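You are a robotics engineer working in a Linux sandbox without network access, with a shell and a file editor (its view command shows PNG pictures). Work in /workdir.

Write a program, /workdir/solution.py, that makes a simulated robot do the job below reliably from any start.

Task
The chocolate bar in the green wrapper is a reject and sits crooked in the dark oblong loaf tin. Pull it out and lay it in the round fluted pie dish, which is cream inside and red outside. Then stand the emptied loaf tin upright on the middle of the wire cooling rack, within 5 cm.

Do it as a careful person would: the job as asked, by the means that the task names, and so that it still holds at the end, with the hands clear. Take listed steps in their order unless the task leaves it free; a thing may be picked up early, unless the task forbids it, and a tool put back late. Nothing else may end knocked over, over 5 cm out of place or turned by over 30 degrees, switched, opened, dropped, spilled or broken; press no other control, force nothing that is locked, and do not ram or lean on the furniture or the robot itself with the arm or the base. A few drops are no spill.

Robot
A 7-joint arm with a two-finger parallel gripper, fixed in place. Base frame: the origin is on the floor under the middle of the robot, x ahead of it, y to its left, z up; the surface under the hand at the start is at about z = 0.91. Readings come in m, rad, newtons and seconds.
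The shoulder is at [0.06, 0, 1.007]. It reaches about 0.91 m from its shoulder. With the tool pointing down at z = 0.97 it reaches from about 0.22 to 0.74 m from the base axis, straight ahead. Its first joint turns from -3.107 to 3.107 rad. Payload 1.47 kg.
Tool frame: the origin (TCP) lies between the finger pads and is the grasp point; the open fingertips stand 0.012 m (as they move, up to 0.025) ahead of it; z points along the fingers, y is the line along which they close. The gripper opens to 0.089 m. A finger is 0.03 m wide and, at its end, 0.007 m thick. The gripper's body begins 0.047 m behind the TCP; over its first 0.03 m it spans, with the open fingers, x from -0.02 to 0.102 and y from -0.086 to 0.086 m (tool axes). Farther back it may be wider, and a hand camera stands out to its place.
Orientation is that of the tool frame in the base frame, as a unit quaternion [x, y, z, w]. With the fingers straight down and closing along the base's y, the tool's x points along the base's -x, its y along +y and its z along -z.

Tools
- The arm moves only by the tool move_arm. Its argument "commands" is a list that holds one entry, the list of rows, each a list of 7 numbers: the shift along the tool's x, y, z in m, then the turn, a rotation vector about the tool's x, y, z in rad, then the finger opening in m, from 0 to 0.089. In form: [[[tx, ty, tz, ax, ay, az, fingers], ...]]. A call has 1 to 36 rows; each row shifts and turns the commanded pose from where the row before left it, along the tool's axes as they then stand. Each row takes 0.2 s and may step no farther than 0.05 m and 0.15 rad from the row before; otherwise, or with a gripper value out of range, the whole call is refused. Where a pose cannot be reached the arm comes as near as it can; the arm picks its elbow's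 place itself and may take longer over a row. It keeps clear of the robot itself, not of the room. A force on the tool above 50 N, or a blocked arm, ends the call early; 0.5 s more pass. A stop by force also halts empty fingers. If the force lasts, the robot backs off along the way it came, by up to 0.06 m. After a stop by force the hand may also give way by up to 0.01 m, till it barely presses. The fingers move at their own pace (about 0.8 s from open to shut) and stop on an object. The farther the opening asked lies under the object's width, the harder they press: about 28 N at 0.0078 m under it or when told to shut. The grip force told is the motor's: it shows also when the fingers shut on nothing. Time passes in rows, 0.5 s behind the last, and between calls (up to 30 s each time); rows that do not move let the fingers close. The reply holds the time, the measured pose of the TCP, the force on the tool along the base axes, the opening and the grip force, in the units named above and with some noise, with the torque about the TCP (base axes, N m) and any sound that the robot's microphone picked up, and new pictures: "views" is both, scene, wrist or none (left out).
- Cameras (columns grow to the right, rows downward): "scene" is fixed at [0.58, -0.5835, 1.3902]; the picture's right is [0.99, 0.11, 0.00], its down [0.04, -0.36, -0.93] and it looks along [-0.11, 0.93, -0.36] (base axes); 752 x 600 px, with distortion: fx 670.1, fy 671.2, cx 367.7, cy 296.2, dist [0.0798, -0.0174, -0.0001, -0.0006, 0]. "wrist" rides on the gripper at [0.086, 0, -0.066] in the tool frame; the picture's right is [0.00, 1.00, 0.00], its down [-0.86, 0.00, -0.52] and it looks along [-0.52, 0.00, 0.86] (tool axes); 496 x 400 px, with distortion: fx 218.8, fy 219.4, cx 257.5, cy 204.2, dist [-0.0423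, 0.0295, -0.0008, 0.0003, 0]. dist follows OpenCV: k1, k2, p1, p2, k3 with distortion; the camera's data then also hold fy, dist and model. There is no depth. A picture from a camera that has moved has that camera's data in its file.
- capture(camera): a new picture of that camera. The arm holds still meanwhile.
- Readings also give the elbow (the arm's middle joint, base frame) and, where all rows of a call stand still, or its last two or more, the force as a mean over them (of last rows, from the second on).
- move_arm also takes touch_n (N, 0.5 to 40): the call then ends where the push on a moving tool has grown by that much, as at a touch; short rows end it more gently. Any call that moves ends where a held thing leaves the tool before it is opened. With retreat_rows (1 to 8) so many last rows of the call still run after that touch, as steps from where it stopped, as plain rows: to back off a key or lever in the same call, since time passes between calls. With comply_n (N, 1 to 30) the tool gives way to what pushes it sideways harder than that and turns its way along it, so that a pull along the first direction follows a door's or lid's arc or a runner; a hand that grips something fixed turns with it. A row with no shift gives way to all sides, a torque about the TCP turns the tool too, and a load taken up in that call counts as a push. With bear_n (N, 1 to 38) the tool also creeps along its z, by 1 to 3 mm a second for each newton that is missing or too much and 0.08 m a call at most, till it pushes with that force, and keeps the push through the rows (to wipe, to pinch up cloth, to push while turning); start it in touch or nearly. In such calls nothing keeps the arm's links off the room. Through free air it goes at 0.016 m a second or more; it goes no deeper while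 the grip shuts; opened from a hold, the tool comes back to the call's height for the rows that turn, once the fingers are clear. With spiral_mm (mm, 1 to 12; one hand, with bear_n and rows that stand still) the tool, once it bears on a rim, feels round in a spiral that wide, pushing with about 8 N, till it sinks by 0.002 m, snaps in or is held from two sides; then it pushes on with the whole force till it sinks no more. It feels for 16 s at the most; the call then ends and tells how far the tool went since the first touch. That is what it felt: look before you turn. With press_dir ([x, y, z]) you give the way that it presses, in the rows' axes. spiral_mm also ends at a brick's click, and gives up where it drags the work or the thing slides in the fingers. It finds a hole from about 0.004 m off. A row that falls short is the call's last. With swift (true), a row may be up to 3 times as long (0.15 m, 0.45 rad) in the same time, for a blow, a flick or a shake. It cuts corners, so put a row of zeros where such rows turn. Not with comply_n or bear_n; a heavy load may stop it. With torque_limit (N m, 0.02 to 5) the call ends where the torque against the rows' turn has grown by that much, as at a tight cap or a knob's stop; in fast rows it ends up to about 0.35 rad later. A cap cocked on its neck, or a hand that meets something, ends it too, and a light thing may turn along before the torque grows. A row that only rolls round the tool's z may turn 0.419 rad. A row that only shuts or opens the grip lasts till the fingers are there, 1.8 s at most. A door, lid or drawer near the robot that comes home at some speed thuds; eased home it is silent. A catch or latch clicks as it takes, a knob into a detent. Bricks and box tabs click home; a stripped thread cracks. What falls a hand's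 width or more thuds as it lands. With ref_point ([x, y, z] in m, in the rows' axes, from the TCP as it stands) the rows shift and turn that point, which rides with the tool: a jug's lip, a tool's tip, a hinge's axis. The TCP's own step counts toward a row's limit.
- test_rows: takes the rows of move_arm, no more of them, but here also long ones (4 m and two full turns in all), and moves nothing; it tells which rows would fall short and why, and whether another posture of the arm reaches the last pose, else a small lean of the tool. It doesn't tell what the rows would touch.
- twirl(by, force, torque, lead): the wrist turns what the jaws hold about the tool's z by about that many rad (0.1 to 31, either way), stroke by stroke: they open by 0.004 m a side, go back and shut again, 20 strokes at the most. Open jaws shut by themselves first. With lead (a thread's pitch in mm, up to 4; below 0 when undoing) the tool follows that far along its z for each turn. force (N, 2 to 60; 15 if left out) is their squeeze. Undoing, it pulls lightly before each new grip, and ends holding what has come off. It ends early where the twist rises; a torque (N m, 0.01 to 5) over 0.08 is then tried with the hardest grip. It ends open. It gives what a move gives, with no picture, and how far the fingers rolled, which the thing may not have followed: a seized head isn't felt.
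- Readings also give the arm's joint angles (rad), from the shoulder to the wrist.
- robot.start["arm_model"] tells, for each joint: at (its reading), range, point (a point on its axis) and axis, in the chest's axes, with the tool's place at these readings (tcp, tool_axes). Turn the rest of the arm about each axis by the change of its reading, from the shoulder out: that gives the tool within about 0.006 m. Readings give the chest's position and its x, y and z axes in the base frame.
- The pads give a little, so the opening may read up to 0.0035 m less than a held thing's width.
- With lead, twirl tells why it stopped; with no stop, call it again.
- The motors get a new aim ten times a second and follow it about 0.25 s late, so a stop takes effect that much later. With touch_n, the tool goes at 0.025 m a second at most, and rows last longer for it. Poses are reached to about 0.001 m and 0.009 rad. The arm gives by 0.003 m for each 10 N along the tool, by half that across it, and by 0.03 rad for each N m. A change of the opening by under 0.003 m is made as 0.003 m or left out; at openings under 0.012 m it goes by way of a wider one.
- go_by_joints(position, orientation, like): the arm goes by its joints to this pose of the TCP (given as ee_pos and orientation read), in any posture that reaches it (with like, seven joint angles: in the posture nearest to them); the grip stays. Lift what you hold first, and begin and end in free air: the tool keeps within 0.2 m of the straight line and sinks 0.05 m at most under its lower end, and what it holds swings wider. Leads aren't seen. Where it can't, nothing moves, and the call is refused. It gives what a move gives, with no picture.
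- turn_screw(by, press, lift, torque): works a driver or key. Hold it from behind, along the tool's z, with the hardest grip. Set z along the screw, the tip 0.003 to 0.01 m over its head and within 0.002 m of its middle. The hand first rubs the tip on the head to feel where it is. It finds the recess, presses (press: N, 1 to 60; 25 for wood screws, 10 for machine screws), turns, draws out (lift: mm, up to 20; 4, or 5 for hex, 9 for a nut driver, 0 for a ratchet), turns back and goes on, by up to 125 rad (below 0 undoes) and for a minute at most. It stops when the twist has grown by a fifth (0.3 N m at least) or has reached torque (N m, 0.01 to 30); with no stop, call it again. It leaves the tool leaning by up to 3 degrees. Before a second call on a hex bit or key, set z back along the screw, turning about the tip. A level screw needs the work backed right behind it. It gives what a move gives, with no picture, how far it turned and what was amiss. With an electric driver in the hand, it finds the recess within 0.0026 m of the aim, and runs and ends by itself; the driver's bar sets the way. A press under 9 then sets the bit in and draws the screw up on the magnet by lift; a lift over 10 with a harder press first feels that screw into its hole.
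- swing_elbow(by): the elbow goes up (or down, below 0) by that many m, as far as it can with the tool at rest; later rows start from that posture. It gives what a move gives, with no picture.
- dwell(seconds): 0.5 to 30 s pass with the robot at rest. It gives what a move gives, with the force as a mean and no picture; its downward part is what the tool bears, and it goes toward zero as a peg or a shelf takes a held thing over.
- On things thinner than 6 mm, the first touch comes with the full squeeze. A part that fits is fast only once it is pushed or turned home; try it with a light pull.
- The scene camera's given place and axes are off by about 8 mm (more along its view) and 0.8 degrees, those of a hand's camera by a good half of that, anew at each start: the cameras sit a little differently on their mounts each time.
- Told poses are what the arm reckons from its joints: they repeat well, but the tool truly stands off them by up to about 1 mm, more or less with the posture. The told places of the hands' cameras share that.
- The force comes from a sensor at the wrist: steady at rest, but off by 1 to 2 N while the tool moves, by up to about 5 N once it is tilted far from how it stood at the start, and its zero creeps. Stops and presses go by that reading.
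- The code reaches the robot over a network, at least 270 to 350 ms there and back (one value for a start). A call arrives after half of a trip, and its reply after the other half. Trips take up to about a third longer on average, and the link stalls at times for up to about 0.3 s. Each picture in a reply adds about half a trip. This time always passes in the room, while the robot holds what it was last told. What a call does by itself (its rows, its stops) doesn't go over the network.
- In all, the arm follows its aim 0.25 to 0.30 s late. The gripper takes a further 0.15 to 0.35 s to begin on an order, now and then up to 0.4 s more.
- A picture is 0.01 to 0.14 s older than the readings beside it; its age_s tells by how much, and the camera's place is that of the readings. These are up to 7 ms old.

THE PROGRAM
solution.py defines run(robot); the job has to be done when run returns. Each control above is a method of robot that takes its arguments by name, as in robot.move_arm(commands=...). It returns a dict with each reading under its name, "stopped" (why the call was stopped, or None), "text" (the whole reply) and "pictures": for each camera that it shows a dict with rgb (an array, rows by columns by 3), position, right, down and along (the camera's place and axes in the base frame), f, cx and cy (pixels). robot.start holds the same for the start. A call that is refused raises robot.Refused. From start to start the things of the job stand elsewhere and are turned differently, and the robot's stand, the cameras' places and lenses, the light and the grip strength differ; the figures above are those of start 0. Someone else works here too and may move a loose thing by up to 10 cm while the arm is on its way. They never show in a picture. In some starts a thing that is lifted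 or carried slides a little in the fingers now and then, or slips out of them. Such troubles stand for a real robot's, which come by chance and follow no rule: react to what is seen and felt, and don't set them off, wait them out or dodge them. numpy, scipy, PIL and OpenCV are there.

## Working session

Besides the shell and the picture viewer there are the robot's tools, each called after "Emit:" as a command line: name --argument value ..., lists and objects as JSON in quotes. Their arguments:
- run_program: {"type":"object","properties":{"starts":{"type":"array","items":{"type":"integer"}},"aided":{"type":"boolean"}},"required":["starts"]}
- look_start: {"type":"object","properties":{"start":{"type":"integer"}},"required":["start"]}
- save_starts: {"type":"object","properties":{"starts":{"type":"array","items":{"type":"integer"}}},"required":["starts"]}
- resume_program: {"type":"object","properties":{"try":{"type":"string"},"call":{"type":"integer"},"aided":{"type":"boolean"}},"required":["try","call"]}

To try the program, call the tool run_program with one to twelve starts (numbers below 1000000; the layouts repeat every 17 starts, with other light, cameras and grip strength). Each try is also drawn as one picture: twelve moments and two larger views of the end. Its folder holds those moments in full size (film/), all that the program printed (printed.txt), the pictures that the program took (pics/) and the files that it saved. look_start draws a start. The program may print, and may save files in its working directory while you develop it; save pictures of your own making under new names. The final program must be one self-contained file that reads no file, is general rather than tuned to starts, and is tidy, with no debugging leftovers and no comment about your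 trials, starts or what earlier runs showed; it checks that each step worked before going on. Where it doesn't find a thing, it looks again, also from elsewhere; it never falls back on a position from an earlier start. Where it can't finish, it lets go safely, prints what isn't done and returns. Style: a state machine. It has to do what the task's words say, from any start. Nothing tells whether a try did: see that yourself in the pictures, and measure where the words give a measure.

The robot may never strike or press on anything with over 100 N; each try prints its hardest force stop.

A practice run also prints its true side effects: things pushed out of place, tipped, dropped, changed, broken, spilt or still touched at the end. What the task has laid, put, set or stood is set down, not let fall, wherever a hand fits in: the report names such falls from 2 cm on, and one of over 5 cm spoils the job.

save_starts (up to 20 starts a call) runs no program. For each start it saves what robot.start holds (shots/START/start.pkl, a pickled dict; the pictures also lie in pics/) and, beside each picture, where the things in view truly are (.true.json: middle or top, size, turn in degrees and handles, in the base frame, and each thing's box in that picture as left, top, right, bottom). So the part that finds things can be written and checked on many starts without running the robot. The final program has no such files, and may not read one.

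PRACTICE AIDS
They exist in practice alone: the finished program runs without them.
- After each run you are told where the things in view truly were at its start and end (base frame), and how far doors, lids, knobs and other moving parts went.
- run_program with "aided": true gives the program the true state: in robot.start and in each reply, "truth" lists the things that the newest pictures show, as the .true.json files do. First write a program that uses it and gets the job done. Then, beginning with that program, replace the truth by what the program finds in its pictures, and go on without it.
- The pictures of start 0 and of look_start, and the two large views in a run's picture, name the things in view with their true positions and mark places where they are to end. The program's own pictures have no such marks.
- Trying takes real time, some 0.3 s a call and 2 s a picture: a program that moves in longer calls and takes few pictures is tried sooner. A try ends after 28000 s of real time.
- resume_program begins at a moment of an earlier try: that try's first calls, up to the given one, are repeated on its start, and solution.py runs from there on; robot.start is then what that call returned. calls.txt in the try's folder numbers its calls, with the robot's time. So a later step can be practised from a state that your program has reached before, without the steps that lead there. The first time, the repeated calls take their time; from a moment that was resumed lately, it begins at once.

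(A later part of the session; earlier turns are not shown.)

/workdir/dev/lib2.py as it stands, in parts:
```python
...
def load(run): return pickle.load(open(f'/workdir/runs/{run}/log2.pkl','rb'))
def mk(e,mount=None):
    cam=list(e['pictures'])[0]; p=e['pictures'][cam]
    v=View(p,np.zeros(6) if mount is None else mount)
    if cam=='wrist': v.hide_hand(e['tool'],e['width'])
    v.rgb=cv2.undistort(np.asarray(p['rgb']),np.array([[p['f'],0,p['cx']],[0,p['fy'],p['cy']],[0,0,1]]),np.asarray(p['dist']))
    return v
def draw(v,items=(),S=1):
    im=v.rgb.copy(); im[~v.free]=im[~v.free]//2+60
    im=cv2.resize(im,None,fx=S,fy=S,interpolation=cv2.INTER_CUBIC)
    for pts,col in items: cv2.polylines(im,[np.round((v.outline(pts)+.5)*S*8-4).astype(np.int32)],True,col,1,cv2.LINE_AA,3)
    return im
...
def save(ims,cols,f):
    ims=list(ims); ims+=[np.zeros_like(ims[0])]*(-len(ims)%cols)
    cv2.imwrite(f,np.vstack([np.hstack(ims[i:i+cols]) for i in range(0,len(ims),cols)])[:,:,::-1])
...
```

Emit:
run_program --starts '[171,179,180,181,182,183,184,192]'

```text
start 171: the program ran to its end; ended at 443 s after 253 calls; force stops 0; side effects: none; picture: runs/015_start171/film.png
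truly, at the start (base frame, m): chocolate bar middle [0.591, 0.525, 0.919], turned -137.0 degrees; pie dish top [0.678, 0.216, 0.917], turned -176.0 degrees; loaf tin middle [0.37, 0.056, 0.945], turned -97.0 degrees; rack top [0.575, -0.308, 0.928], turned -89.0 degrees; cooker oven dial middle [0.298, 0.442, 0.857], turned to 0.0 degrees (shut 0.0, open 260.0); pie dish middle [0.678, 0.216, 0.932], turned -176.0 degrees; cooker front right knob middle [0.298, 0.573, 0.857], turned to 180.0 degrees (shut 180.0, open 0.0); cooker-side drawer middle [0.455, 0.18, 0.771], slid to 0.0 (shut 0.0, open 0.38)
truly, at the end (base frame, m): chocolate bar middle [0.679, 0.218, 0.925], turned -161.0 degrees; loaf tin middle [0.722, 0.235, 0.979], turned 155.0 degrees; rack top [0.575, -0.308, 0.928], turned -89.0 degrees; cooker oven dial middle [0.298, 0.442, 0.857], turned to 0.0 degrees (shut 0.0, open 260.0)
truly, parts that move: cooker oven dial turns from 0 (shut) to 260 (open) degrees: 0 at the start, 0 to 0 on the way, 0 at the end; cooker front right knob turns from 180 (shut) to 0 (open) degrees: 180 at the start, 180 to 180 on the way, 180 at the end; cooker-side drawer slides from 0 (shut) to 380 (open) mm: 0 at the start, 0 to 0 on the way, 0 at the end; corner drawer slides from 0 (shut) to 380 (open) mm: 0 at the start, 0 to 0 on the way, 0 at the end; cooker back right knob turns from 180 (shut) to 0 (open) degrees: 180 at the start, 180 to 180 on the way, 180 at the end; cooker back left knob turns from 180 (shut) to 0 (open) degrees: 180 at the start, 180 to 180 on the way, 180 at the end; cooker front left knob turns from 180 (shut) to 0 (open) degrees: 180 at the start, 180 to 180 on the way, 180 at the end
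STRESS lose pie dish
STRESS bar [-0.0269 -0.038   0.    ]
The bar isn't where it was; looking again.
STRESS pie dish [0.0805 0.0045 0.    ]
The dish isn't under the bar; following it.
The dish isn't under the bar; following it.
The dish isn't under the bar; following it.
The dish isn't under the bar; following it.
The dish isn't under the bar; following it.
The dish isn't under the bar; following it.
The dish isn't under the bar; following it.
The dish isn't under the bar; following it.
The bar slipped out of the fingers; looking for it.
STRESS cooling rack [-0.0634 -0.0171  0.    ]
The rack isn't under the tin; following it.
The rack isn't under the tin; following it.
The loaf tin wasn't found.
Not done: the loaf tin isn't known to stand on the middle of the rack.

start 179: the program ran to its end; ended at 290 s after 158 calls; force stops 0; side effects: none; picture: runs/015_start179/film.png
truly, at the start (base frame, m): chocolate bar middle [0.34, 0.381, 0.964], turned -45.0 degrees; pie dish top [0.248, 0.644, 0.917], turned 50.0 degrees; loaf tin middle [0.325, 0.396, 0.945], turned 45.0 degrees; rack top [0.573, 0.233, 0.928], turned -45.0 degrees; pie dish middle [0.248, 0.644, 0.932], turned 50.0 degrees
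truly, at the end (base frame, m): chocolate bar middle [0.247, 0.645, 0.924], turned -91.0 degrees; pie dish top [0.248, 0.644, 0.917], turned 50.0 degrees; loaf tin middle [0.572, 0.236, 0.963], turned -45.0 degrees; pie dish middle [0.248, 0.644, 0.932], turned 50.0 degrees; cooker-side drawer middle [0.195, 0.52, 0.771], slid to 0.0 (shut 0.0, open 0.38); cooling rack middle [0.573, 0.233, 0.919], turned -45.0 degrees
truly, parts that move: corner drawer slides from 0 (shut) to 380 (open) mm: 0 at the start, 0 to 0 on the way, 0 at the end; cooker-side drawer slides from 0 (shut) to 380 (open) mm: 0 at the start, 0 to 0 on the way, 0 at the end; cooker oven dial turns from 0 (shut) to 260 (open) degrees: 0 at the start, 0 to 0 on the way, 0 at the end; microwave timer dial turns from 0 (shut) to 270 (open) degrees: 0 at the start, 0 to 0 on the way, 0 at the end; microwave power dial turns from -60 (shut) to 60 (open) degrees: 60 at the start, 60 to 60 on the way, 60 at the end
STRESS lose cooling rack
STRESS bar [0.0187 0.0575 0.    ]
The bar isn't where it was; looking again.
STRESS pie dish [-0.0378 -0.0332  0.    ]
The dish isn't under the bar; following it.
The dish isn't under the bar; following it.
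STRESS cooling rack [-0.0162 -0.0439  0.    ]
Done: the bar lies in the dish and the tin stands on the middle of the rack.

start 180: the program ran to its end; ended at 289 s after 160 calls; force stops 0; side effects: none; picture: runs/015_start180/film.png
truly, at the start (base frame, m): chocolate bar middle [0.21, 0.338, 0.964], turned -141.0 degrees; pie dish top [0.305, 0.61, 0.917], turned 134.0 degrees; loaf tin middle [0.227, 0.352, 0.945], turned -51.0 degrees; rack top [0.643, 0.234, 0.928], turned -45.0 degrees; cooling rack middle [0.643, 0.234, 0.919], turned -45.0 degrees
truly, at the end (base frame, m): chocolate bar middle [0.304, 0.61, 0.924], turned -127.0 degrees; pie dish top [0.305, 0.61, 0.917], turned 134.0 degrees; loaf tin middle [0.64, 0.236, 0.963], turned -45.0 degrees; pie dish middle [0.305, 0.61, 0.932], turned 134.0 degrees; cooling rack middle [0.643, 0.234, 0.919], turned -45.0 degrees
truly, parts that move: cooker oven dial turns from 0 (shut) to 260 (open) degrees: 0 at the start, 0 to 0 on the way, 0 at the end; cooker-side drawer slides from 0 (shut) to 380 (open) mm: 0 at the start, 0 to 0 on the way, 0 at the end; corner drawer slides from 0 (shut) to 380 (open) mm: 0 at the start, 0 to 0 on the way, 0 at the end; microwave power dial turns from -60 (shut) to 60 (open) degrees: 60 at the start, 60 to 60 on the way, 60 at the end; microwave timer dial turns from 0 (shut) to 270 (open) degrees: 0 at the start, 0 to 0 on the way, 0 at the end
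STRESS lose pie dish
STRESS bar [0.0807 0.0561 0.    ]
The bar isn't where it was; looking again.
STRESS pie dish [-0.0924 -0.01    0.    ]
The dish isn't under the bar; following it.
STRESS cooling rack [-0.0292 -0.0147  0.    ]
Done: the bar lies in the dish and the tin stands on the middle of the rack.

start 181: the program ran to its end; ended at 299 s after 168 calls; force stops 0; side effects: none; picture: runs/015_start181/film.png
truly, at the start (base frame, m): chocolate bar middle [0.352, 0.35, 0.964], turned -42.0 degrees; pie dish top [0.212, 0.594, 0.917], turned -45.0 degrees; loaf tin middle [0.336, 0.364, 0.945], turned 48.0 degrees; rack top [0.525, 0.222, 0.928], turned 48.0 degrees; pie dish middle [0.212, 0.594, 0.932], turned -45.0 degrees; cooling rack middle [0.525, 0.222, 0.919], turned 48.0 degrees; cooker-side drawer middle [0.23, 0.556, 0.771], slid to 0.0 (shut 0.0, open 0.38)
truly, at the end (base frame, m): chocolate bar middle [0.211, 0.593, 0.924], turned -29.0 degrees; pie dish top [0.212, 0.594, 0.917], turned -45.0 degrees; loaf tin middle [0.527, 0.217, 0.963], turned 49.0 degrees; rack top [0.525, 0.222, 0.928], turned 48.0 degrees; pie dish middle [0.212, 0.594, 0.932], turned -45.0 degrees; cooker-side drawer middle [0.23, 0.556, 0.771], slid to 0.0 (shut 0.0, open 0.38); cooling rack middle [0.525, 0.222, 0.919], turned 48.0 degrees; cooker oven dial middle [-0.066, 0.63, 0.857], turned to 0.0 degrees (shut 0.0, open 260.0)
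truly, parts that move: cooker-side drawer slides from 0 (shut) to 380 (open) mm: 0 at the start, 0 to 0 on the way, 0 at the end; cooker oven dial turns from 0 (shut) to 260 (open) degrees: 0 at the start, 0 to 0 on the way, 0 at the end; corner drawer slides from 0 (shut) to 380 (open) mm: 0 at the start, 0 to 0 on the way, 0 at the end; cooker front right knob turns from 180 (shut) to 0 (open) degrees: 180 at the start, 180 to 180 on the way, 180 at the end; microwave timer dial turns from 0 (shut) to 270 (open) degrees: 0 at the start, 0 to 0 on the way, 0 at the end; microwave power dial turns from -60 (shut) to 60 (open) degrees: 60 at the start, 60 to 60 on the way, 60 at the end
STRESS lose loaf tin
STRESS bar [-0.0077  0.0395  0.    ]
The bar isn't where it was; looking again.
STRESS pie dish [ 0.0299 -0.0496  0.    ]
The dish isn't under the bar; following it.
STRESS cooling rack [ 0.0105 -0.0738  0.    ]
The rack isn't under the tin; following it.
Done: the bar lies in the dish and the tin stands on the middle of the rack.

start 182: the program ran to its end; ended at 318 s after 192 calls; force stops 0; side effects: none; picture: runs/015_start182/film.png
truly, at the start (base frame, m): chocolate bar middle [0.317, 0.412, 0.964], turned 145.0 degrees; pie dish top [0.188, 0.586, 0.917], turned -130.0 degrees; loaf tin middle [0.334, 0.4, 0.945], turned -125.0 degrees; rack top [0.62, 0.226, 0.928], turned -47.0 degrees; pie dish middle [0.188, 0.586, 0.932], turned -130.0 degrees
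truly, at the end (base frame, m): chocolate bar middle [0.192, 0.586, 0.924], turned -178.0 degrees; pie dish top [0.188, 0.586, 0.917], turned -130.0 degrees; loaf tin middle [0.178, 0.671, 0.986], turned 129.0 degrees; rack top [0.62, 0.226, 0.928], turned -47.0 degrees; pie dish middle [0.188, 0.586, 0.932], turned -130.0 degrees; cooker oven dial middle [-0.102, 0.594, 0.857], turned to 0.0 degrees (shut 0.0, open 260.0); cooker front right knob middle [-0.195, 0.687, 0.857], turned to 180.0 degrees (shut 180.0, open 0.0)
truly, parts that move: corner drawer slides from 0 (shut) to 380 (open) mm: 0 at the start, 0 to 0 on the way, 0 at the end; cooker oven dial turns from 0 (shut) to 260 (open) degrees: 0 at the start, 0 to 0 on the way, 0 at the end; cooker front right knob turns from 180 (shut) to 0 (open) degrees: 180 at the start, 180 to 180 on the way, 180 at the end; cooker back right knob turns from 180 (shut) to 0 (open) degrees: 180 at the start, 180 to 180 on the way, 180 at the end; microwave power dial turns from -60 (shut) to 60 (open) degrees: 60 at the start, 60 to 60 on the way, 60 at the end; microwave timer dial turns from 0 (shut) to 270 (open) degrees: 0 at the start, 0 to 0 on the way, 0 at the end; microwave door turns from 0 (shut) to 92 (open) degrees: 0 at the start, 0 to 0 on the way, 0 at the end; cooker-side drawer slides from 0 (shut) to 380 (open) mm: 0 at the start, 0 to 0 on the way, 0 at the end
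STRESS lose cooling rack
STRESS bar [-0.0125  0.0772  0.    ]
The bar isn't where it was; looking again.
STRESS pie dish [ 0.025  -0.0679  0.    ]
The dish isn't under the bar; following it.
STRESS cooling rack [-0.0909 -0.0052  0.    ]
The rack isn't under the tin; following it.
The loaf tin wasn't found.
Not done: the loaf tin isn't known to stand on the middle of the rack.

start 183: the program ran to its end; ended at 302 s after 182 calls; force stops 0; side effects: none; picture: runs/015_start183/film.png
truly, at the start (base frame, m): chocolate bar middle [0.421, 0.404, 0.964], turned -55.0 degrees; pie dish top [0.299, 0.646, 0.917], turned 136.0 degrees; loaf tin middle [0.409, 0.422, 0.945], turned 35.0 degrees; rack top [0.677, 0.19, 0.928], turned -43.0 degrees
truly, at the end (base frame, m): chocolate bar middle [0.299, 0.645, 0.924], turned -80.0 degrees; pie dish top [0.299, 0.646, 0.917], turned 136.0 degrees; loaf tin middle [0.677, 0.194, 0.963], turned -43.0 degrees; pie dish middle [0.299, 0.646, 0.932], turned 136.0 degrees
truly, parts that move: microwave power dial turns from -60 (shut) to 60 (open) degrees: 60 at the start, 60 to 60 on the way, 60 at the end; microwave timer dial turns from 0 (shut) to 270 (open) degrees: 0 at the start, 0 to 0 on the way, 0 at the end; cooker oven dial turns from 0 (shut) to 260 (open) degrees: 0 at the start, 0 to 0 on the way, 0 at the end; cooker-side drawer slides from 0 (shut) to 380 (open) mm: 0 at the start, 0 to 0 on the way, 0 at the end; microwave door turns from 0 (shut) to 92 (open) degrees: 0 at the start, 0 to 0 on the way, 0 at the end
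STRESS lose pie dish
STRESS bar [0.0642 0.021  0.    ]
The bar isn't where it was; looking again.
STRESS pie dish [-0.0272  0.017   0.    ]
The dish isn't under the bar; following it.
STRESS cooling rack [ 0.0628 -0.0651  0.    ]
Done: the bar lies in the dish and the tin stands on the middle of the rack.

start 184: the program ran to its end; ended at 286 s after 165 calls; force stops 0; side effects: none; picture: runs/015_start184/film.png
truly, at the start (base frame, m): chocolate bar middle [0.305, 0.416, 0.964], turned -45.0 degrees; pie dish top [0.174, 0.646, 0.917], turned -132.0 degrees; loaf tin middle [0.29, 0.431, 0.945], turned 45.0 degrees; rack top [0.486, 0.271, 0.928], turned 51.0 degrees; pie dish middle [0.174, 0.646, 0.932], turned -132.0 degrees; cooling rack middle [0.486, 0.271, 0.919], turned 51.0 degrees
truly, at the end (base frame, m): chocolate bar middle [0.174, 0.647, 0.924], turned -100.0 degrees; pie dish top [0.174, 0.646, 0.917], turned -132.0 degrees; loaf tin middle [0.492, 0.27, 0.963], turned 52.0 degrees; rack top [0.486, 0.271, 0.928], turned 51.0 degrees; pie dish middle [0.174, 0.646, 0.932], turned -132.0 degrees; cooling rack middle [0.486, 0.271, 0.919], turned 51.0 degrees
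truly, parts that move: corner drawer slides from 0 (shut) to 380 (open) mm: 0 at the start, 0 to 0 on the way, 0 at the end; cooker oven dial turns from 0 (shut) to 260 (open) degrees: 0 at the start, 0 to 0 on the way, 0 at the end; cooker front right knob turns from 180 (shut) to 0 (open) degrees: 180 at the start, 180 to 180 on the way, 180 at the end; microwave door turns from 0 (shut) to 92 (open) degrees: 0 at the start, 0 to 0 on the way, 0 at the end
STRESS lose pie dish
STRESS bar [0.0776 0.0443 0.    ]
The bar isn't where it was; looking again.
STRESS pie dish [0.0525 0.0353 0.    ]
The dish isn't under the bar; following it.
The dish isn't under the bar; following it.
STRESS cooling rack [ 0.0969 -0.0233  0.    ]
The rack isn't under the tin; following it.
Done: the bar lies in the dish and the tin stands on the middle of the rack.

start 192: the program ran to its end; ended at 318 s after 179 calls; force stops 0; side effects: none; picture: runs/015_start192/film.png
truly, at the start (base frame, m): chocolate bar middle [0.452, -0.411, 0.964], turned -135.0 degrees; pie dish top [0.608, -0.185, 0.917], turned -122.0 degrees; loaf tin middle [0.467, -0.396, 0.945], turned -45.0 degrees; pie dish middle [0.608, -0.185, 0.932], turned -122.0 degrees
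truly, at the end (base frame, m): chocolate bar middle [0.611, -0.183, 0.924], turned -64.0 degrees; pie dish top [0.608, -0.185, 0.917], turned -122.0 degrees; loaf tin middle [0.255, -0.558, 0.963], turned -44.0 degrees; pie dish middle [0.608, -0.185, 0.932], turned -122.0 degrees; cooker oven dial middle [0.665, 0.031, 0.857], turned to 0.0 degrees (shut 0.0, open 260.0); cooker-side drawer middle [0.591, -0.266, 0.771], slid to 0.0 (shut 0.0, open 0.38); cooker front right knob middle [0.758, 0.124, 0.857], turned to 180.0 degrees (shut 180.0, open 0.0)
truly, parts that move: cooker-side drawer slides from 0 (shut) to 380 (open) mm: 0 at the start, 0 to 0 on the way, 0 at the end; cooker oven dial turns from 0 (shut) to 260 (open) degrees: 0 at the start, 0 to 0 on the way, 0 at the end; cooker front right knob turns from 180 (shut) to 0 (open) degrees: 180 at the start, 180 to 180 on the way, 180 at the end; microwave timer dial turns from 0 (shut) to 270 (open) degrees: 0 at the start, 0 to 0 on the way, 0 at the end; microwave power dial turns from -60 (shut) to 60 (open) degrees: 60 at the start, 60 to 60 on the way, 60 at the end
STRESS lose pie dish
STRESS bar [-0.0544  0.0425  0.    ]
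The bar isn't where it was; looking again.
STRESS pie dish [-0.0107  0.0781  0.    ]
The dish isn't under the bar; following it.
The dish isn't under the bar; following it.
STRESS cooling rack [-0.0449 -0.0008  0.    ]
Done: the bar lies in the dish and the tin stands on the middle of the rack.
```

```bash
cd /workdir/runs; for s in 182 171; do echo "### $s"; cut -c1-150 015_start$s/out.txt | grep -v "share 0.00\|dF 0\|open\|go True" | awk '/== INSPECT_TIN/{f=1} f' | head -62; done
```

```text
### 182
== INSPECT_TIN
  travel True [0.2283 0.4779 1.2488] [ 1.08  0.05  0.    1.25  0.    1.63 -2.4 ] t132.0 j[ 0.97  0.06  0.13  1.24  0.29  1.63 -2.35] F[-0.1, -0.1, 0.5
  pic 27 wrist
   search cooling rack 1 0.22 (0.1500 0.6400 0.9100 h135.0 t0.0)
  travel True [0.1925 0.5362 1.2488] [ 1.19  0.25  0.    0.99  0.    1.68 -2.38] t134.4 j[ 1.13  0.26  0.09  0.98  0.26  1.68 -2.31] F[-0.7, 0.2, 0.6]
  pic 28 wrist
   search cooling rack 1 0.22 (0.1500 0.6300 0.9100 h142.0 t0.0)
  travel True [0.3957 0.3749 1.1624] [ 0.71  0.27  0.    1.13  0.    1.86 -2.04] t137.0 j[ 0.61  0.27  0.14  1.14  0.22  1.84 -1.97] F[0.3, 0.1, 0.2] 
  pic 29 wrist
   search loaf tin 1 0.94 (0.3350 0.4000 0.9100 h54.0 t0.0)
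    fit_tin 1.00 (0.3344 0.3989 0.9100 h54.3 t0.0) 
== TAKE_TIN
  travel True [0.4302 0.3301 1.1133] [ 0.53  0.18  0.    1.43  0.    1.69 -0.4 ] t143.1 j[ 0.38  0.2   0.19  1.39  0.34  1.7  -0.36] F[-0.1, 0.5, 0.3]
  pic 30 wrist
   search loaf tin 1 0.43 (0.3400 0.4050 0.9100 h52.0 t0.0)
    fit_tin 0.82 (0.3354 0.3991 0.9100 h54.1 t0.0) 
  pic 31 wrist
== LIFT_TIN
    lift [ 0.  -0.3 -4. ] -0.009749126644145229
STRESS cooling rack [-0.0909 -0.0052  0.    ]
== CARRY_TIN
  pic 32 wrist
  pic 33 wrist
  pic 34 wrist
  pic 35 wrist
  pic 36 wrist
  pic 37 wrist
  pic 38 wrist
  pic 39 wrist
  pic 40 wrist
    share 0.573
   search cooling rack 1 0.03 (0.1750 0.6750 0.9100 h85.0 t0.0)
== CARRY_TIN
  pic 41 wrist
  pic 42 wrist
  pic 43 wrist
  pic 44 wrist
== SET_TIN
  go False [  2.  25.  56. -10.  16. -11.] 7 t221.4 j[ 1.25  0.38  0.37  1.53 -0.51  1.03  2.68] F[-0.5, 0.4, -2.0] w0.0101 stopped in row 10: the for
== INSPECT_TIN
  travel True [0.0931 0.5739 1.2414] [1.66 0.24 0.   1.06 0.   1.56 2.11] t232.1 j[ 1.66  0.24 -0.01  1.06 -0.34  1.56  2.06] F[-0.2, -0.2, -0.4] w0.0
  pic 45 wrist
   search cooling rack 1 0.18 (0.1800 0.6550 0.9100 h99.0 t0.0)
   search cooling rack 1 0.18 (0.1800 0.6550 0.9100 h99.0 t0.0)
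  travel True [ 0.4451 -0.0996  1.2598] [ 0.02 -0.33  0.    1.65  0.    1.62  2.02] t237.2 j[-0.24 -0.34  0.16  1.64 -0.31  1.59  1.9 ] F[-0.2, 0.0, -
  pic 46 wrist
  travel True [0.4433 0.1063 1.2598] [ 0.54 -0.33  0.    1.65  0.    1.62  2.02] t239.2 j[ 0.26 -0.34  0.18  1.64 -0.31  1.59  1.91] F[-0.1, 0.0, -1.0
  pic 47 wrist
  travel True [0.3388 0.2837 1.2598] [ 1.07 -0.33  0.    1.65  0.    1.62  2.02] t241.7 j[ 0.95 -0.33  0.06  1.64 -0.36  1.61  1.94] F[-0.1, -0.3, -0.
  pic 48 wrist
  travel True [0.0912 0.3965 1.2598] [ 1.77 -0.33  0.    1.65  0.    1.62  2.02] t244.0 j[ 1.62 -0.33  0.08  1.64 -0.35  1.61  1.93] F[-0.3, -0.3, -0.
  pic 49 wrist
  travel True [0.0636 0.3977 1.2598] [ 1.83 -0.33  0.    1.65  0.    1.62  2.02] t245.6 j[ 1.58 -0.34  0.16  1.64 -0.32  1.59  1.9 ] F[-0.3, -0.2, -0.
  pic 50 wrist
   search cooling rack 5 0.79 (0.6200 0.2250 0.9100 h133.0 t0.0)
  travel True [0.5091 0.2414 1.2488] [0.65 0.06 0.   1.24 0.   1.63 2.4 ] t248.7 j[ 0.91  0.07 -0.29  1.23 -0.27  1.62  2.34] F[0.0, 0.3, -1.3] w0.088
  pic 51 wrist
   search cooling rack 1 0.77 (0.6200 0.2300 0.9100 h133.0 t0.0)
  travel True [0.1005 0.6254 1.1529] [1.63 0.39 0.   1.1  0.   1.43 1.77] t252.5 j[ 1.66  0.38 -0.04  1.11 -0.31  1.42  1.77] F[-0.4, -0.4, -0.4] w0.0
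  pic 52 wrist
   search loaf tin 1 0.34 (0.1750 0.6650 0.9615 h124.0 t0.0)
   search loaf tin 1 0.34 (0.1750 0.6650 0.9615 h124.0 t0.0)
### 171
== INSPECT_TIN
  travel True [0.6109 0.2116 1.2322] [0.37 0.03 0.   1.46 0.   1.1  0.  ] t271.3 j[ 0.35  0.03  0.01  1.46 -0.    1.1  -0.  ] F[0.8, -1.8, 0.0] w0.088
  pic 54 wrist
   search cooling rack 1 0.22 (0.7450 0.2000 0.9100 h-2.0 t0.0)
  travel True [0.641  0.1696 1.2502] [0.28 0.28 0.   1.   0.   1.45 0.  ] t273.8 j[ 0.3   0.28 -0.02  1.01  0.01  1.45 -0.  ] F[0.6, -0.9, -0.1] w0.08
  pic 55 wrist
   search cooling rack 1 0.22 (0.7400 0.2000 0.9100 h0.0 t0.0)
  travel True [0.3049 0.0447 1.1624] [ 0.18 -0.93  0.    2.27  0.    1.54  0.  ] t277.4 j[ 0.19 -0.94 -0.01  2.27 -0.    1.53  0.01] F[0.8, -1.2, -0.2
  pic 56 wrist
   search loaf tin 1 0.90 (0.3700 0.0550 0.9100 h85.0 t0.0)
    fit_tin 1.00 (0.3695 0.0565 0.9100 h83.7 t0.0) 
== TAKE_TIN
  travel True [0.4868 0.0435 1.1133] [ 0.06  0.21  0.    1.33  0.    2.   -1.4 ] t283.3 j[ 0.04  0.22  0.02  1.3   0.07  2.02 -1.38] F[0.9, -0.2, 0.0]
  pic 57 wrist
   search loaf tin 1 0.50 (0.3700 0.0550 0.9100 h83.0 t0.0)
    fit_tin 0.60 (0.3693 0.0541 0.9100 h83.1 t0.0) 
  pic 58 wrist
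== LIFT_TIN
    lift [-0.1 -0.3 -4.1] -0.010667901955046126
STRESS cooling rack [-0.0634 -0.0171  0.    ]
== CARRY_TIN
  pic 59 wrist
  pic 60 wrist
  pic 61 wrist
  pic 62 wrist
  pic 63 wrist
  pic 64 wrist
  pic 65 wrist
  pic 66 wrist
    share 0.703
   search cooling rack 1 0.07 (0.6800 0.2200 0.9100 h11.0 t0.0)
== CARRY_TIN
  pic 67 wrist
  pic 68 wrist
    share 0.249
   search cooling rack 1 0.08 (0.7150 0.2350 0.9100 h23.0 t0.0)
== CARRY_TIN
  pic 69 wrist
  pic 70 wrist
    share 0.177
== SET_TIN
  go False [ -1.  19.  45.  -9. -22.  17.] 7 t358.0 j[ 0.26  0.45 -0.11  1.43  0.45  1.05  0.36] F[1.1, -0.8, -1.1] w0.0099 stopped in row 14: the for
== INSPECT_TIN
  travel True [0.6092 0.2176 1.2506] [0.42 0.23 0.   1.06 0.   1.46 0.38] t369.0 j[ 0.48  0.22 -0.08  1.07 -0.08  1.45  0.36] F[0.6, -1.6, -0.1] w0.08
  pic 71 wrist
   search cooling rack 1 0.30 (0.7400 0.2000 0.9100 h0.0 t0.0)
  travel True [0.6495 0.2318 1.1624] [0.41 0.44 0.   0.97 0.   1.48 0.37] t371.4 j[ 0.46  0.45 -0.08  0.96 -0.06  1.48  0.34] F[0.9, -1.2, -0.8] w0.08
  pic 72 wrist
   search loaf tin 1 0.62 (0.7200 0.2350 0.9495 h155.0 t0.0)
    fit_tin 0.36 (0.7209 0.2388 0.9280 h157.5 t0.0) 
   search loaf tin 1 0.62 (0.7200 0.2350 0.9495 h155.0 t0.0)
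  travel True [ 0.4206 -0.1677  1.2598] [-0.16 -0.33  0.    1.65  0.    1.62  2.02] t375.8 j[-0.52 -0.35  0.22  1.64 -0.29  1.58  1.89] F[0.5, -1.0, 0
  pic 73 wrist
  travel True [0.4562 0.035  1.2598] [ 0.36 -0.33  0.    1.65  0.    1.62  2.02] t378.8 j[ 0.09 -0.34  0.17  1.64 -0.31  1.6   1.9 ] F[0.7, -1.4, -0.3
  pic 74 wrist
  travel True [0.3856 0.2285 1.2598] [ 0.89 -0.33  0.    1.65  0.    1.62  2.02] t381.1 j[ 0.59 -0.34  0.18  1.64 -0.31  1.6   1.9 ] F[0.7, -2.0, 0.2]
  pic 75 wrist
  travel True [0.1626 0.3843 1.2598] [ 1.58 -0.33  0.    1.65  0.    1.62  2.02] t383.5 j[ 1.44 -0.34  0.08  1.64 -0.35  1.61  1.93] F[0.3, -1.4, -0.5
  pic 76 wrist
  travel True [0.0636 0.3977 1.2598] [ 1.83 -0.33  0.    1.65  0.    1.62  2.02] t387.8 j[ 2.83 -0.48 -0.64  1.59 -0.75  1.84  2.24] F[1.1, -1.3, -0.5
  pic 77 wrist
   search loaf tin 5 0.44 (0.7850 0.2350 0.9100 h162.0 t0.0)
```

```bash
cd /workdir/runs; cut -c1-170 015_start171/out.txt | awk '/STRESS pie/{f=1} /== INSPECT_BAR/{if(f)exit} f' | head -70
```

```text
STRESS pie dish [0.0805 0.0045 0.    ]
== CARRY_BAR
  go True [-0. -0. -1. -0. -0.  0.]  t126.8 j[ 0.75  0.78  0.06  0.92 -0.06  1.09  0.05] F[0.5, -0.8, -1.1] w0.076 
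  go True [ 1.  0.  1.  1. -3.  1.]  t131.7 j[ 0.33  0.74 -0.06  0.84  0.04  1.22 -0.02] F[0.1, -1.1, -1.2] w0.076 
  pic 27 wrist
    fit_bar 0.83 (0.7569 0.2208 1.0406 h17.6 t2.1) 
    fit_dish 0.00 (0.7591 0.2214 0.9100 h0.0 t0.0) 
   search pie dish 1 0.19 (0.6550 0.3750 0.9100 h0.0 t0.0)
    fit_dish 0.00 (0.6550 0.3750 0.9100 h0.0 t0.0) 
== CARRY_BAR
  go True [-0.  0.  0. -0. -0. -0.]  t134.3 j[ 0.33  0.74 -0.06  0.84  0.04  1.22 -0.02] F[0.0, -1.3, -1.2] w0.076 
  go True [0. 0. 0. 1. 1. 1.]  t137.8 j[ 0.55  0.56  0.03  1.11 -0.02  1.12  0.01] F[0.6, -1.2, -1.1] w0.0756 
  pic 28 wrist
    fit_bar 0.95 (0.6552 0.3754 1.0357 h32.2 t9.5) 
    fit_dish 0.06 (0.6582 0.3621 0.9100 h0.0 t0.0) 
   search pie dish 1 0.25 (0.5650 0.5350 0.9100 h0.0 t0.0)
    fit_dish 0.16 (0.5549 0.5278 0.9100 h0.0 t0.0) 
== CARRY_BAR
  go True [ 0. -0.  0. -0.  0.  0.]  t140.6 j[ 0.55  0.56  0.03  1.11 -0.02  1.12  0.01] F[0.6, -1.0, -1.4] w0.0756 
  go True [-1. -0. -0.  2. -0. -8.]  t144.1 j[ 0.76  0.69  0.11  0.91 -0.08  1.2   0.04] F[0.7, -0.7, -1.6] w0.0756 
  pic 29 wrist
    fit_bar 1.00 (0.5562 0.5289 1.0358 h46.4 t10.3) 
    fit_dish 0.09 (0.5484 0.5333 0.9100 h0.0 t0.0) 
   search pie dish 1 0.20 (0.4750 0.6350 0.9100 h0.0 t0.0)
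    fit_dish 0.15 (0.4899 0.6434 0.9100 h0.0 t0.0) 
== CARRY_BAR
  go True [ 0. -0.  0.  0.  0. -0.]  t147.0 j[ 0.76  0.69  0.11  0.91 -0.08  1.2   0.04] F[0.7, -0.8, -1.5] w0.0756 
  go False [ 22. -53.   8.  25.  -3. -67.]  t149.2 j[ 0.89  0.99  0.12  0.38 -0.1   1.42  0.02] F[0.6, -0.6, -1.2] w0.0756 
  pic 30 wrist
    fit_bar 0.98 (0.5189 0.5940 1.0388 h52.1 t14.4) 
    fit_dish 0.14 (0.4819 0.6781 0.9100 h0.0 t0.0) 
   search pie dish 1 0.16 (0.3900 0.7000 0.9100 h0.0 t0.0)
    fit_dish 0.00 (0.3900 0.7000 0.9100 h0.0 t0.0) 
== CARRY_BAR
  go True [ 0. -0.  0. -3.  1.  1.]  t151.9 j[ 0.89  0.99  0.12  0.39 -0.1   1.42  0.02] F[0.4, -0.5, -1.1] w0.0756 
  go False [  14. -130.    4.   58.   -2. -163.]  t153.6 j[ 0.94  1.    0.12  0.36 -0.11  1.43  0.02] F[0.5, -1.2, -1.3] w0.0756 
  pic 31 wrist
    fit_bar 0.98 (0.4891 0.6152 1.0365 h54.9 t12.8) 
    fit_dish 0.00 (0.3900 0.7000 0.9100 h0.0 t0.0) 
   search pie dish 1 0.15 (0.3500 0.7600 0.9100 h0.0 t0.0)
    fit_dish 0.00 (0.3500 0.7600 0.9100 h0.0 t0.0) 
== CARRY_BAR
  go True [-0. -0.  0. -0. -0. -0.]  t156.3 j[ 0.94  1.    0.12  0.36 -0.11  1.43  0.02] F[0.7, -1.1, -1.7] w0.0756 
  go False [   9. -190.    3. -946.    5. 2586.]  t157.8 j[ 0.98  1.01  0.07  0.35 -0.12  1.43  0.18] F[1.1, -1.0, -1.3] w0.0756 
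  pic 32 wrist
    fit_bar 1.00 (0.4809 0.6206 1.0350 h46.9 t10.7) 
    fit_dish 0.00 (0.3500 0.7600 0.9100 h0.0 t0.0) 
   search pie dish 1 0.02 (0.4000 0.6500 0.9100 h0.0 t0.0)
    fit_dish 0.00 (0.4000 0.6500 0.9100 h0.0 t0.0) 
== CARRY_BAR
  go True [ 0. -0. -1. -1.  2. -0.]  t160.4 j[ 0.98  1.01  0.07  0.35 -0.12  1.43  0.18] F[0.9, -1.0, -1.5] w0.0756 
  go True [ 1.  1. -0. -1.  0.  6.]  t163.1 j[ 1.08  0.75  0.02  0.81 -0.01  1.24 -0.  ] F[0.7, -0.9, -1.4] w0.0756 
  pic 33 wrist
    fit_bar 0.92 (0.3994 0.6501 1.0354 h62.7 t8.6) 
    fit_dish 0.00 (0.3979 0.6479 0.9100 h0.0 t0.0) 
   search pie dish 1 0.01 (0.3650 0.5650 0.9100 h0.0 t0.0)
    fit_dish 0.00 (0.3650 0.5650 0.9100 h0.0 t0.0) 
== CARRY_BAR
  go True [-0. -0.  0.  2.  1.  0.]  t165.8 j[ 1.08  0.75  0.02  0.8  -0.01  1.24  0.  ] F[0.8, -1.0, -1.4] w0.0756 
  go True [ 0.  0. -0. -1.  5. -8.]  t168.5 j[ 1.05  0.3   0.03  1.5  -0.01  1.    0.01] F[0.7, -0.8, -1.5] w0.0756 
  pic 34 wrist
    fit_bar 0.92 (0.3658 0.5666 1.0397 h61.3 t12.4) 
    fit_dish 0.00 (0.3650 0.5650 0.9100 h0.0 t0.0) 
   search pie dish 1 0.13 (0.5250 0.5450 0.9100 h0.0 t0.0)
    fit_dish 0.22 (0.5134 0.5416 0.9100 h0.0 t0.0) 
== CARRY_BAR
  go True [-0.  0. -0.  0. -0. -0.]  t171.2 j[ 1.05  0.3   0.03  1.5  -0.01  1.    0.01] F[0.7, -0.7, -1.5] w0.0756 
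  go False [  9.  17.   3. -10.   1.  27.]  t173.8 j[ 0.92  0.53 -0.03  1.16  0.02  1.1  -0.01] F[0.4, -1.2, -0.3] w0.0552 stopped in row 9: the held thing left the tool;
  open 0.089 0.0883 None
  go True [-0.  1. -0.  0.  0.  0.]  t179.3 j[ 0.91  0.47 -0.02  1.02  0.01  1.31 -0.01] F[0.4, -0.8, -0.3] w0.0883 
```

```bash
cd /workdir && cat > /tmp/t6.py <<'E'
exec(open('/workdir/dev/lib2.py').read())
ims=[]
for run,tag,n in (('015_start171','CARRY_BAR',3),('015_start184','CARRY_BAR',3),('015_start192','CARRY_BAR',2),('015_start184','CARRY_TIN',-2),('015_start183','CARRY_TIN',-1),('015_start179','CARRY_TIN',-1)):
    d=load(run); es=[e for e in d['log'] if e['tag']==tag]
    for e in (es[:n] if n>0 else es[n:]): ims.append(draw(mk(e,d['mount'])))
save(ims,4,'/tmp/v6.png')
E
python3 /tmp/t6.py; grep -h "search cool" runs/00[89]*/out.txt runs/011*/out.txt runs/015*/out.txt | awk '{print $4":"$5}' | sort -t: -k2 -g | head -30 | xargs;  grep -h "search pie" runs/00[89]*/out.txt runs/011*/out.txt | awk '{print $4":"$5}' | sort -t: -k2 -g | head -20 | xargs; for s in 179 180 183 192; do grep -A400 "STRESS cool" runs/015_start$s/out.txt | grep "share 0.[0-9][1-9]\|share 0.[1-9]\|search\|==" | head -8; done
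```

```text
1:0.03 1:0.07 1:0.08 1:0.09 1:0.10 1:0.15 1:0.18 1:0.18 1:0.19 1:0.22 1:0.22 1:0.22 1:0.22 3:0.24 1:0.30 1:0.31 1:0.31 1:0.33 3:0.34 1:0.36 1:0.36 1:0.36 1:0.37 1:0.37 3:0.37 1:0.38 1:0.38 1:0.39 1:0.39 1:0.40
6:0.21 6:0.24 1:0.41 1:0.42 1:0.43 1:0.43 1:0.45 1:0.45 1:0.47 1:0.47 1:0.47 1:0.48 1:0.49 1:0.49 1:0.50 1:0.51 1:0.51 1:0.51 1:0.51 1:0.51
== CARRY_TIN
    share 0.079
== SET_TIN
== INSPECT_TIN
   search cooling rack 1 0.52 (0.5700 0.2350 0.9100 h135.0 t0.0)
   search loaf tin 1 0.74 (0.5550 0.1900 0.9279 h135.0 t0.0)
== TAKE_TIN
   search loaf tin 1 0.65 (0.5550 0.1900 0.9280 h135.0 t0.0)
== CARRY_TIN
    share 0.308
   search cooling rack 1 0.15 (0.6200 0.2400 0.9100 h139.0 t0.0)
== SET_TIN
== INSPECT_TIN
   search cooling rack 1 0.41 (0.6400 0.2350 0.9100 h135.0 t0.0)
   search loaf tin 1 0.73 (0.6100 0.2200 0.9279 h135.0 t0.0)
== TAKE_TIN
== CARRY_TIN
    share 0.021
== SET_TIN
== INSPECT_TIN
   search cooling rack 1 0.41 (0.6800 0.1900 0.9100 h137.0 t0.0)
   search cooling rack 1 0.48 (0.6750 0.1950 0.9100 h137.0 t0.0)
   search loaf tin 1 0.65 (0.7400 0.1300 0.9277 h137.0 t0.0)
== TAKE_TIN
== CARRY_TIN
    share 0.106
== SET_TIN
== INSPECT_TIN
   search cooling rack 1 0.33 (0.2550 -0.5550 0.9100 h135.0 t0.0)
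   search loaf tin 1 0.65 (0.2100 -0.5650 0.9284 h104.0 t0.0)
== TAKE_TIN
   search loaf tin 1 0.47 (0.2100 -0.5600 0.9280 h104.0 t0.0)
```

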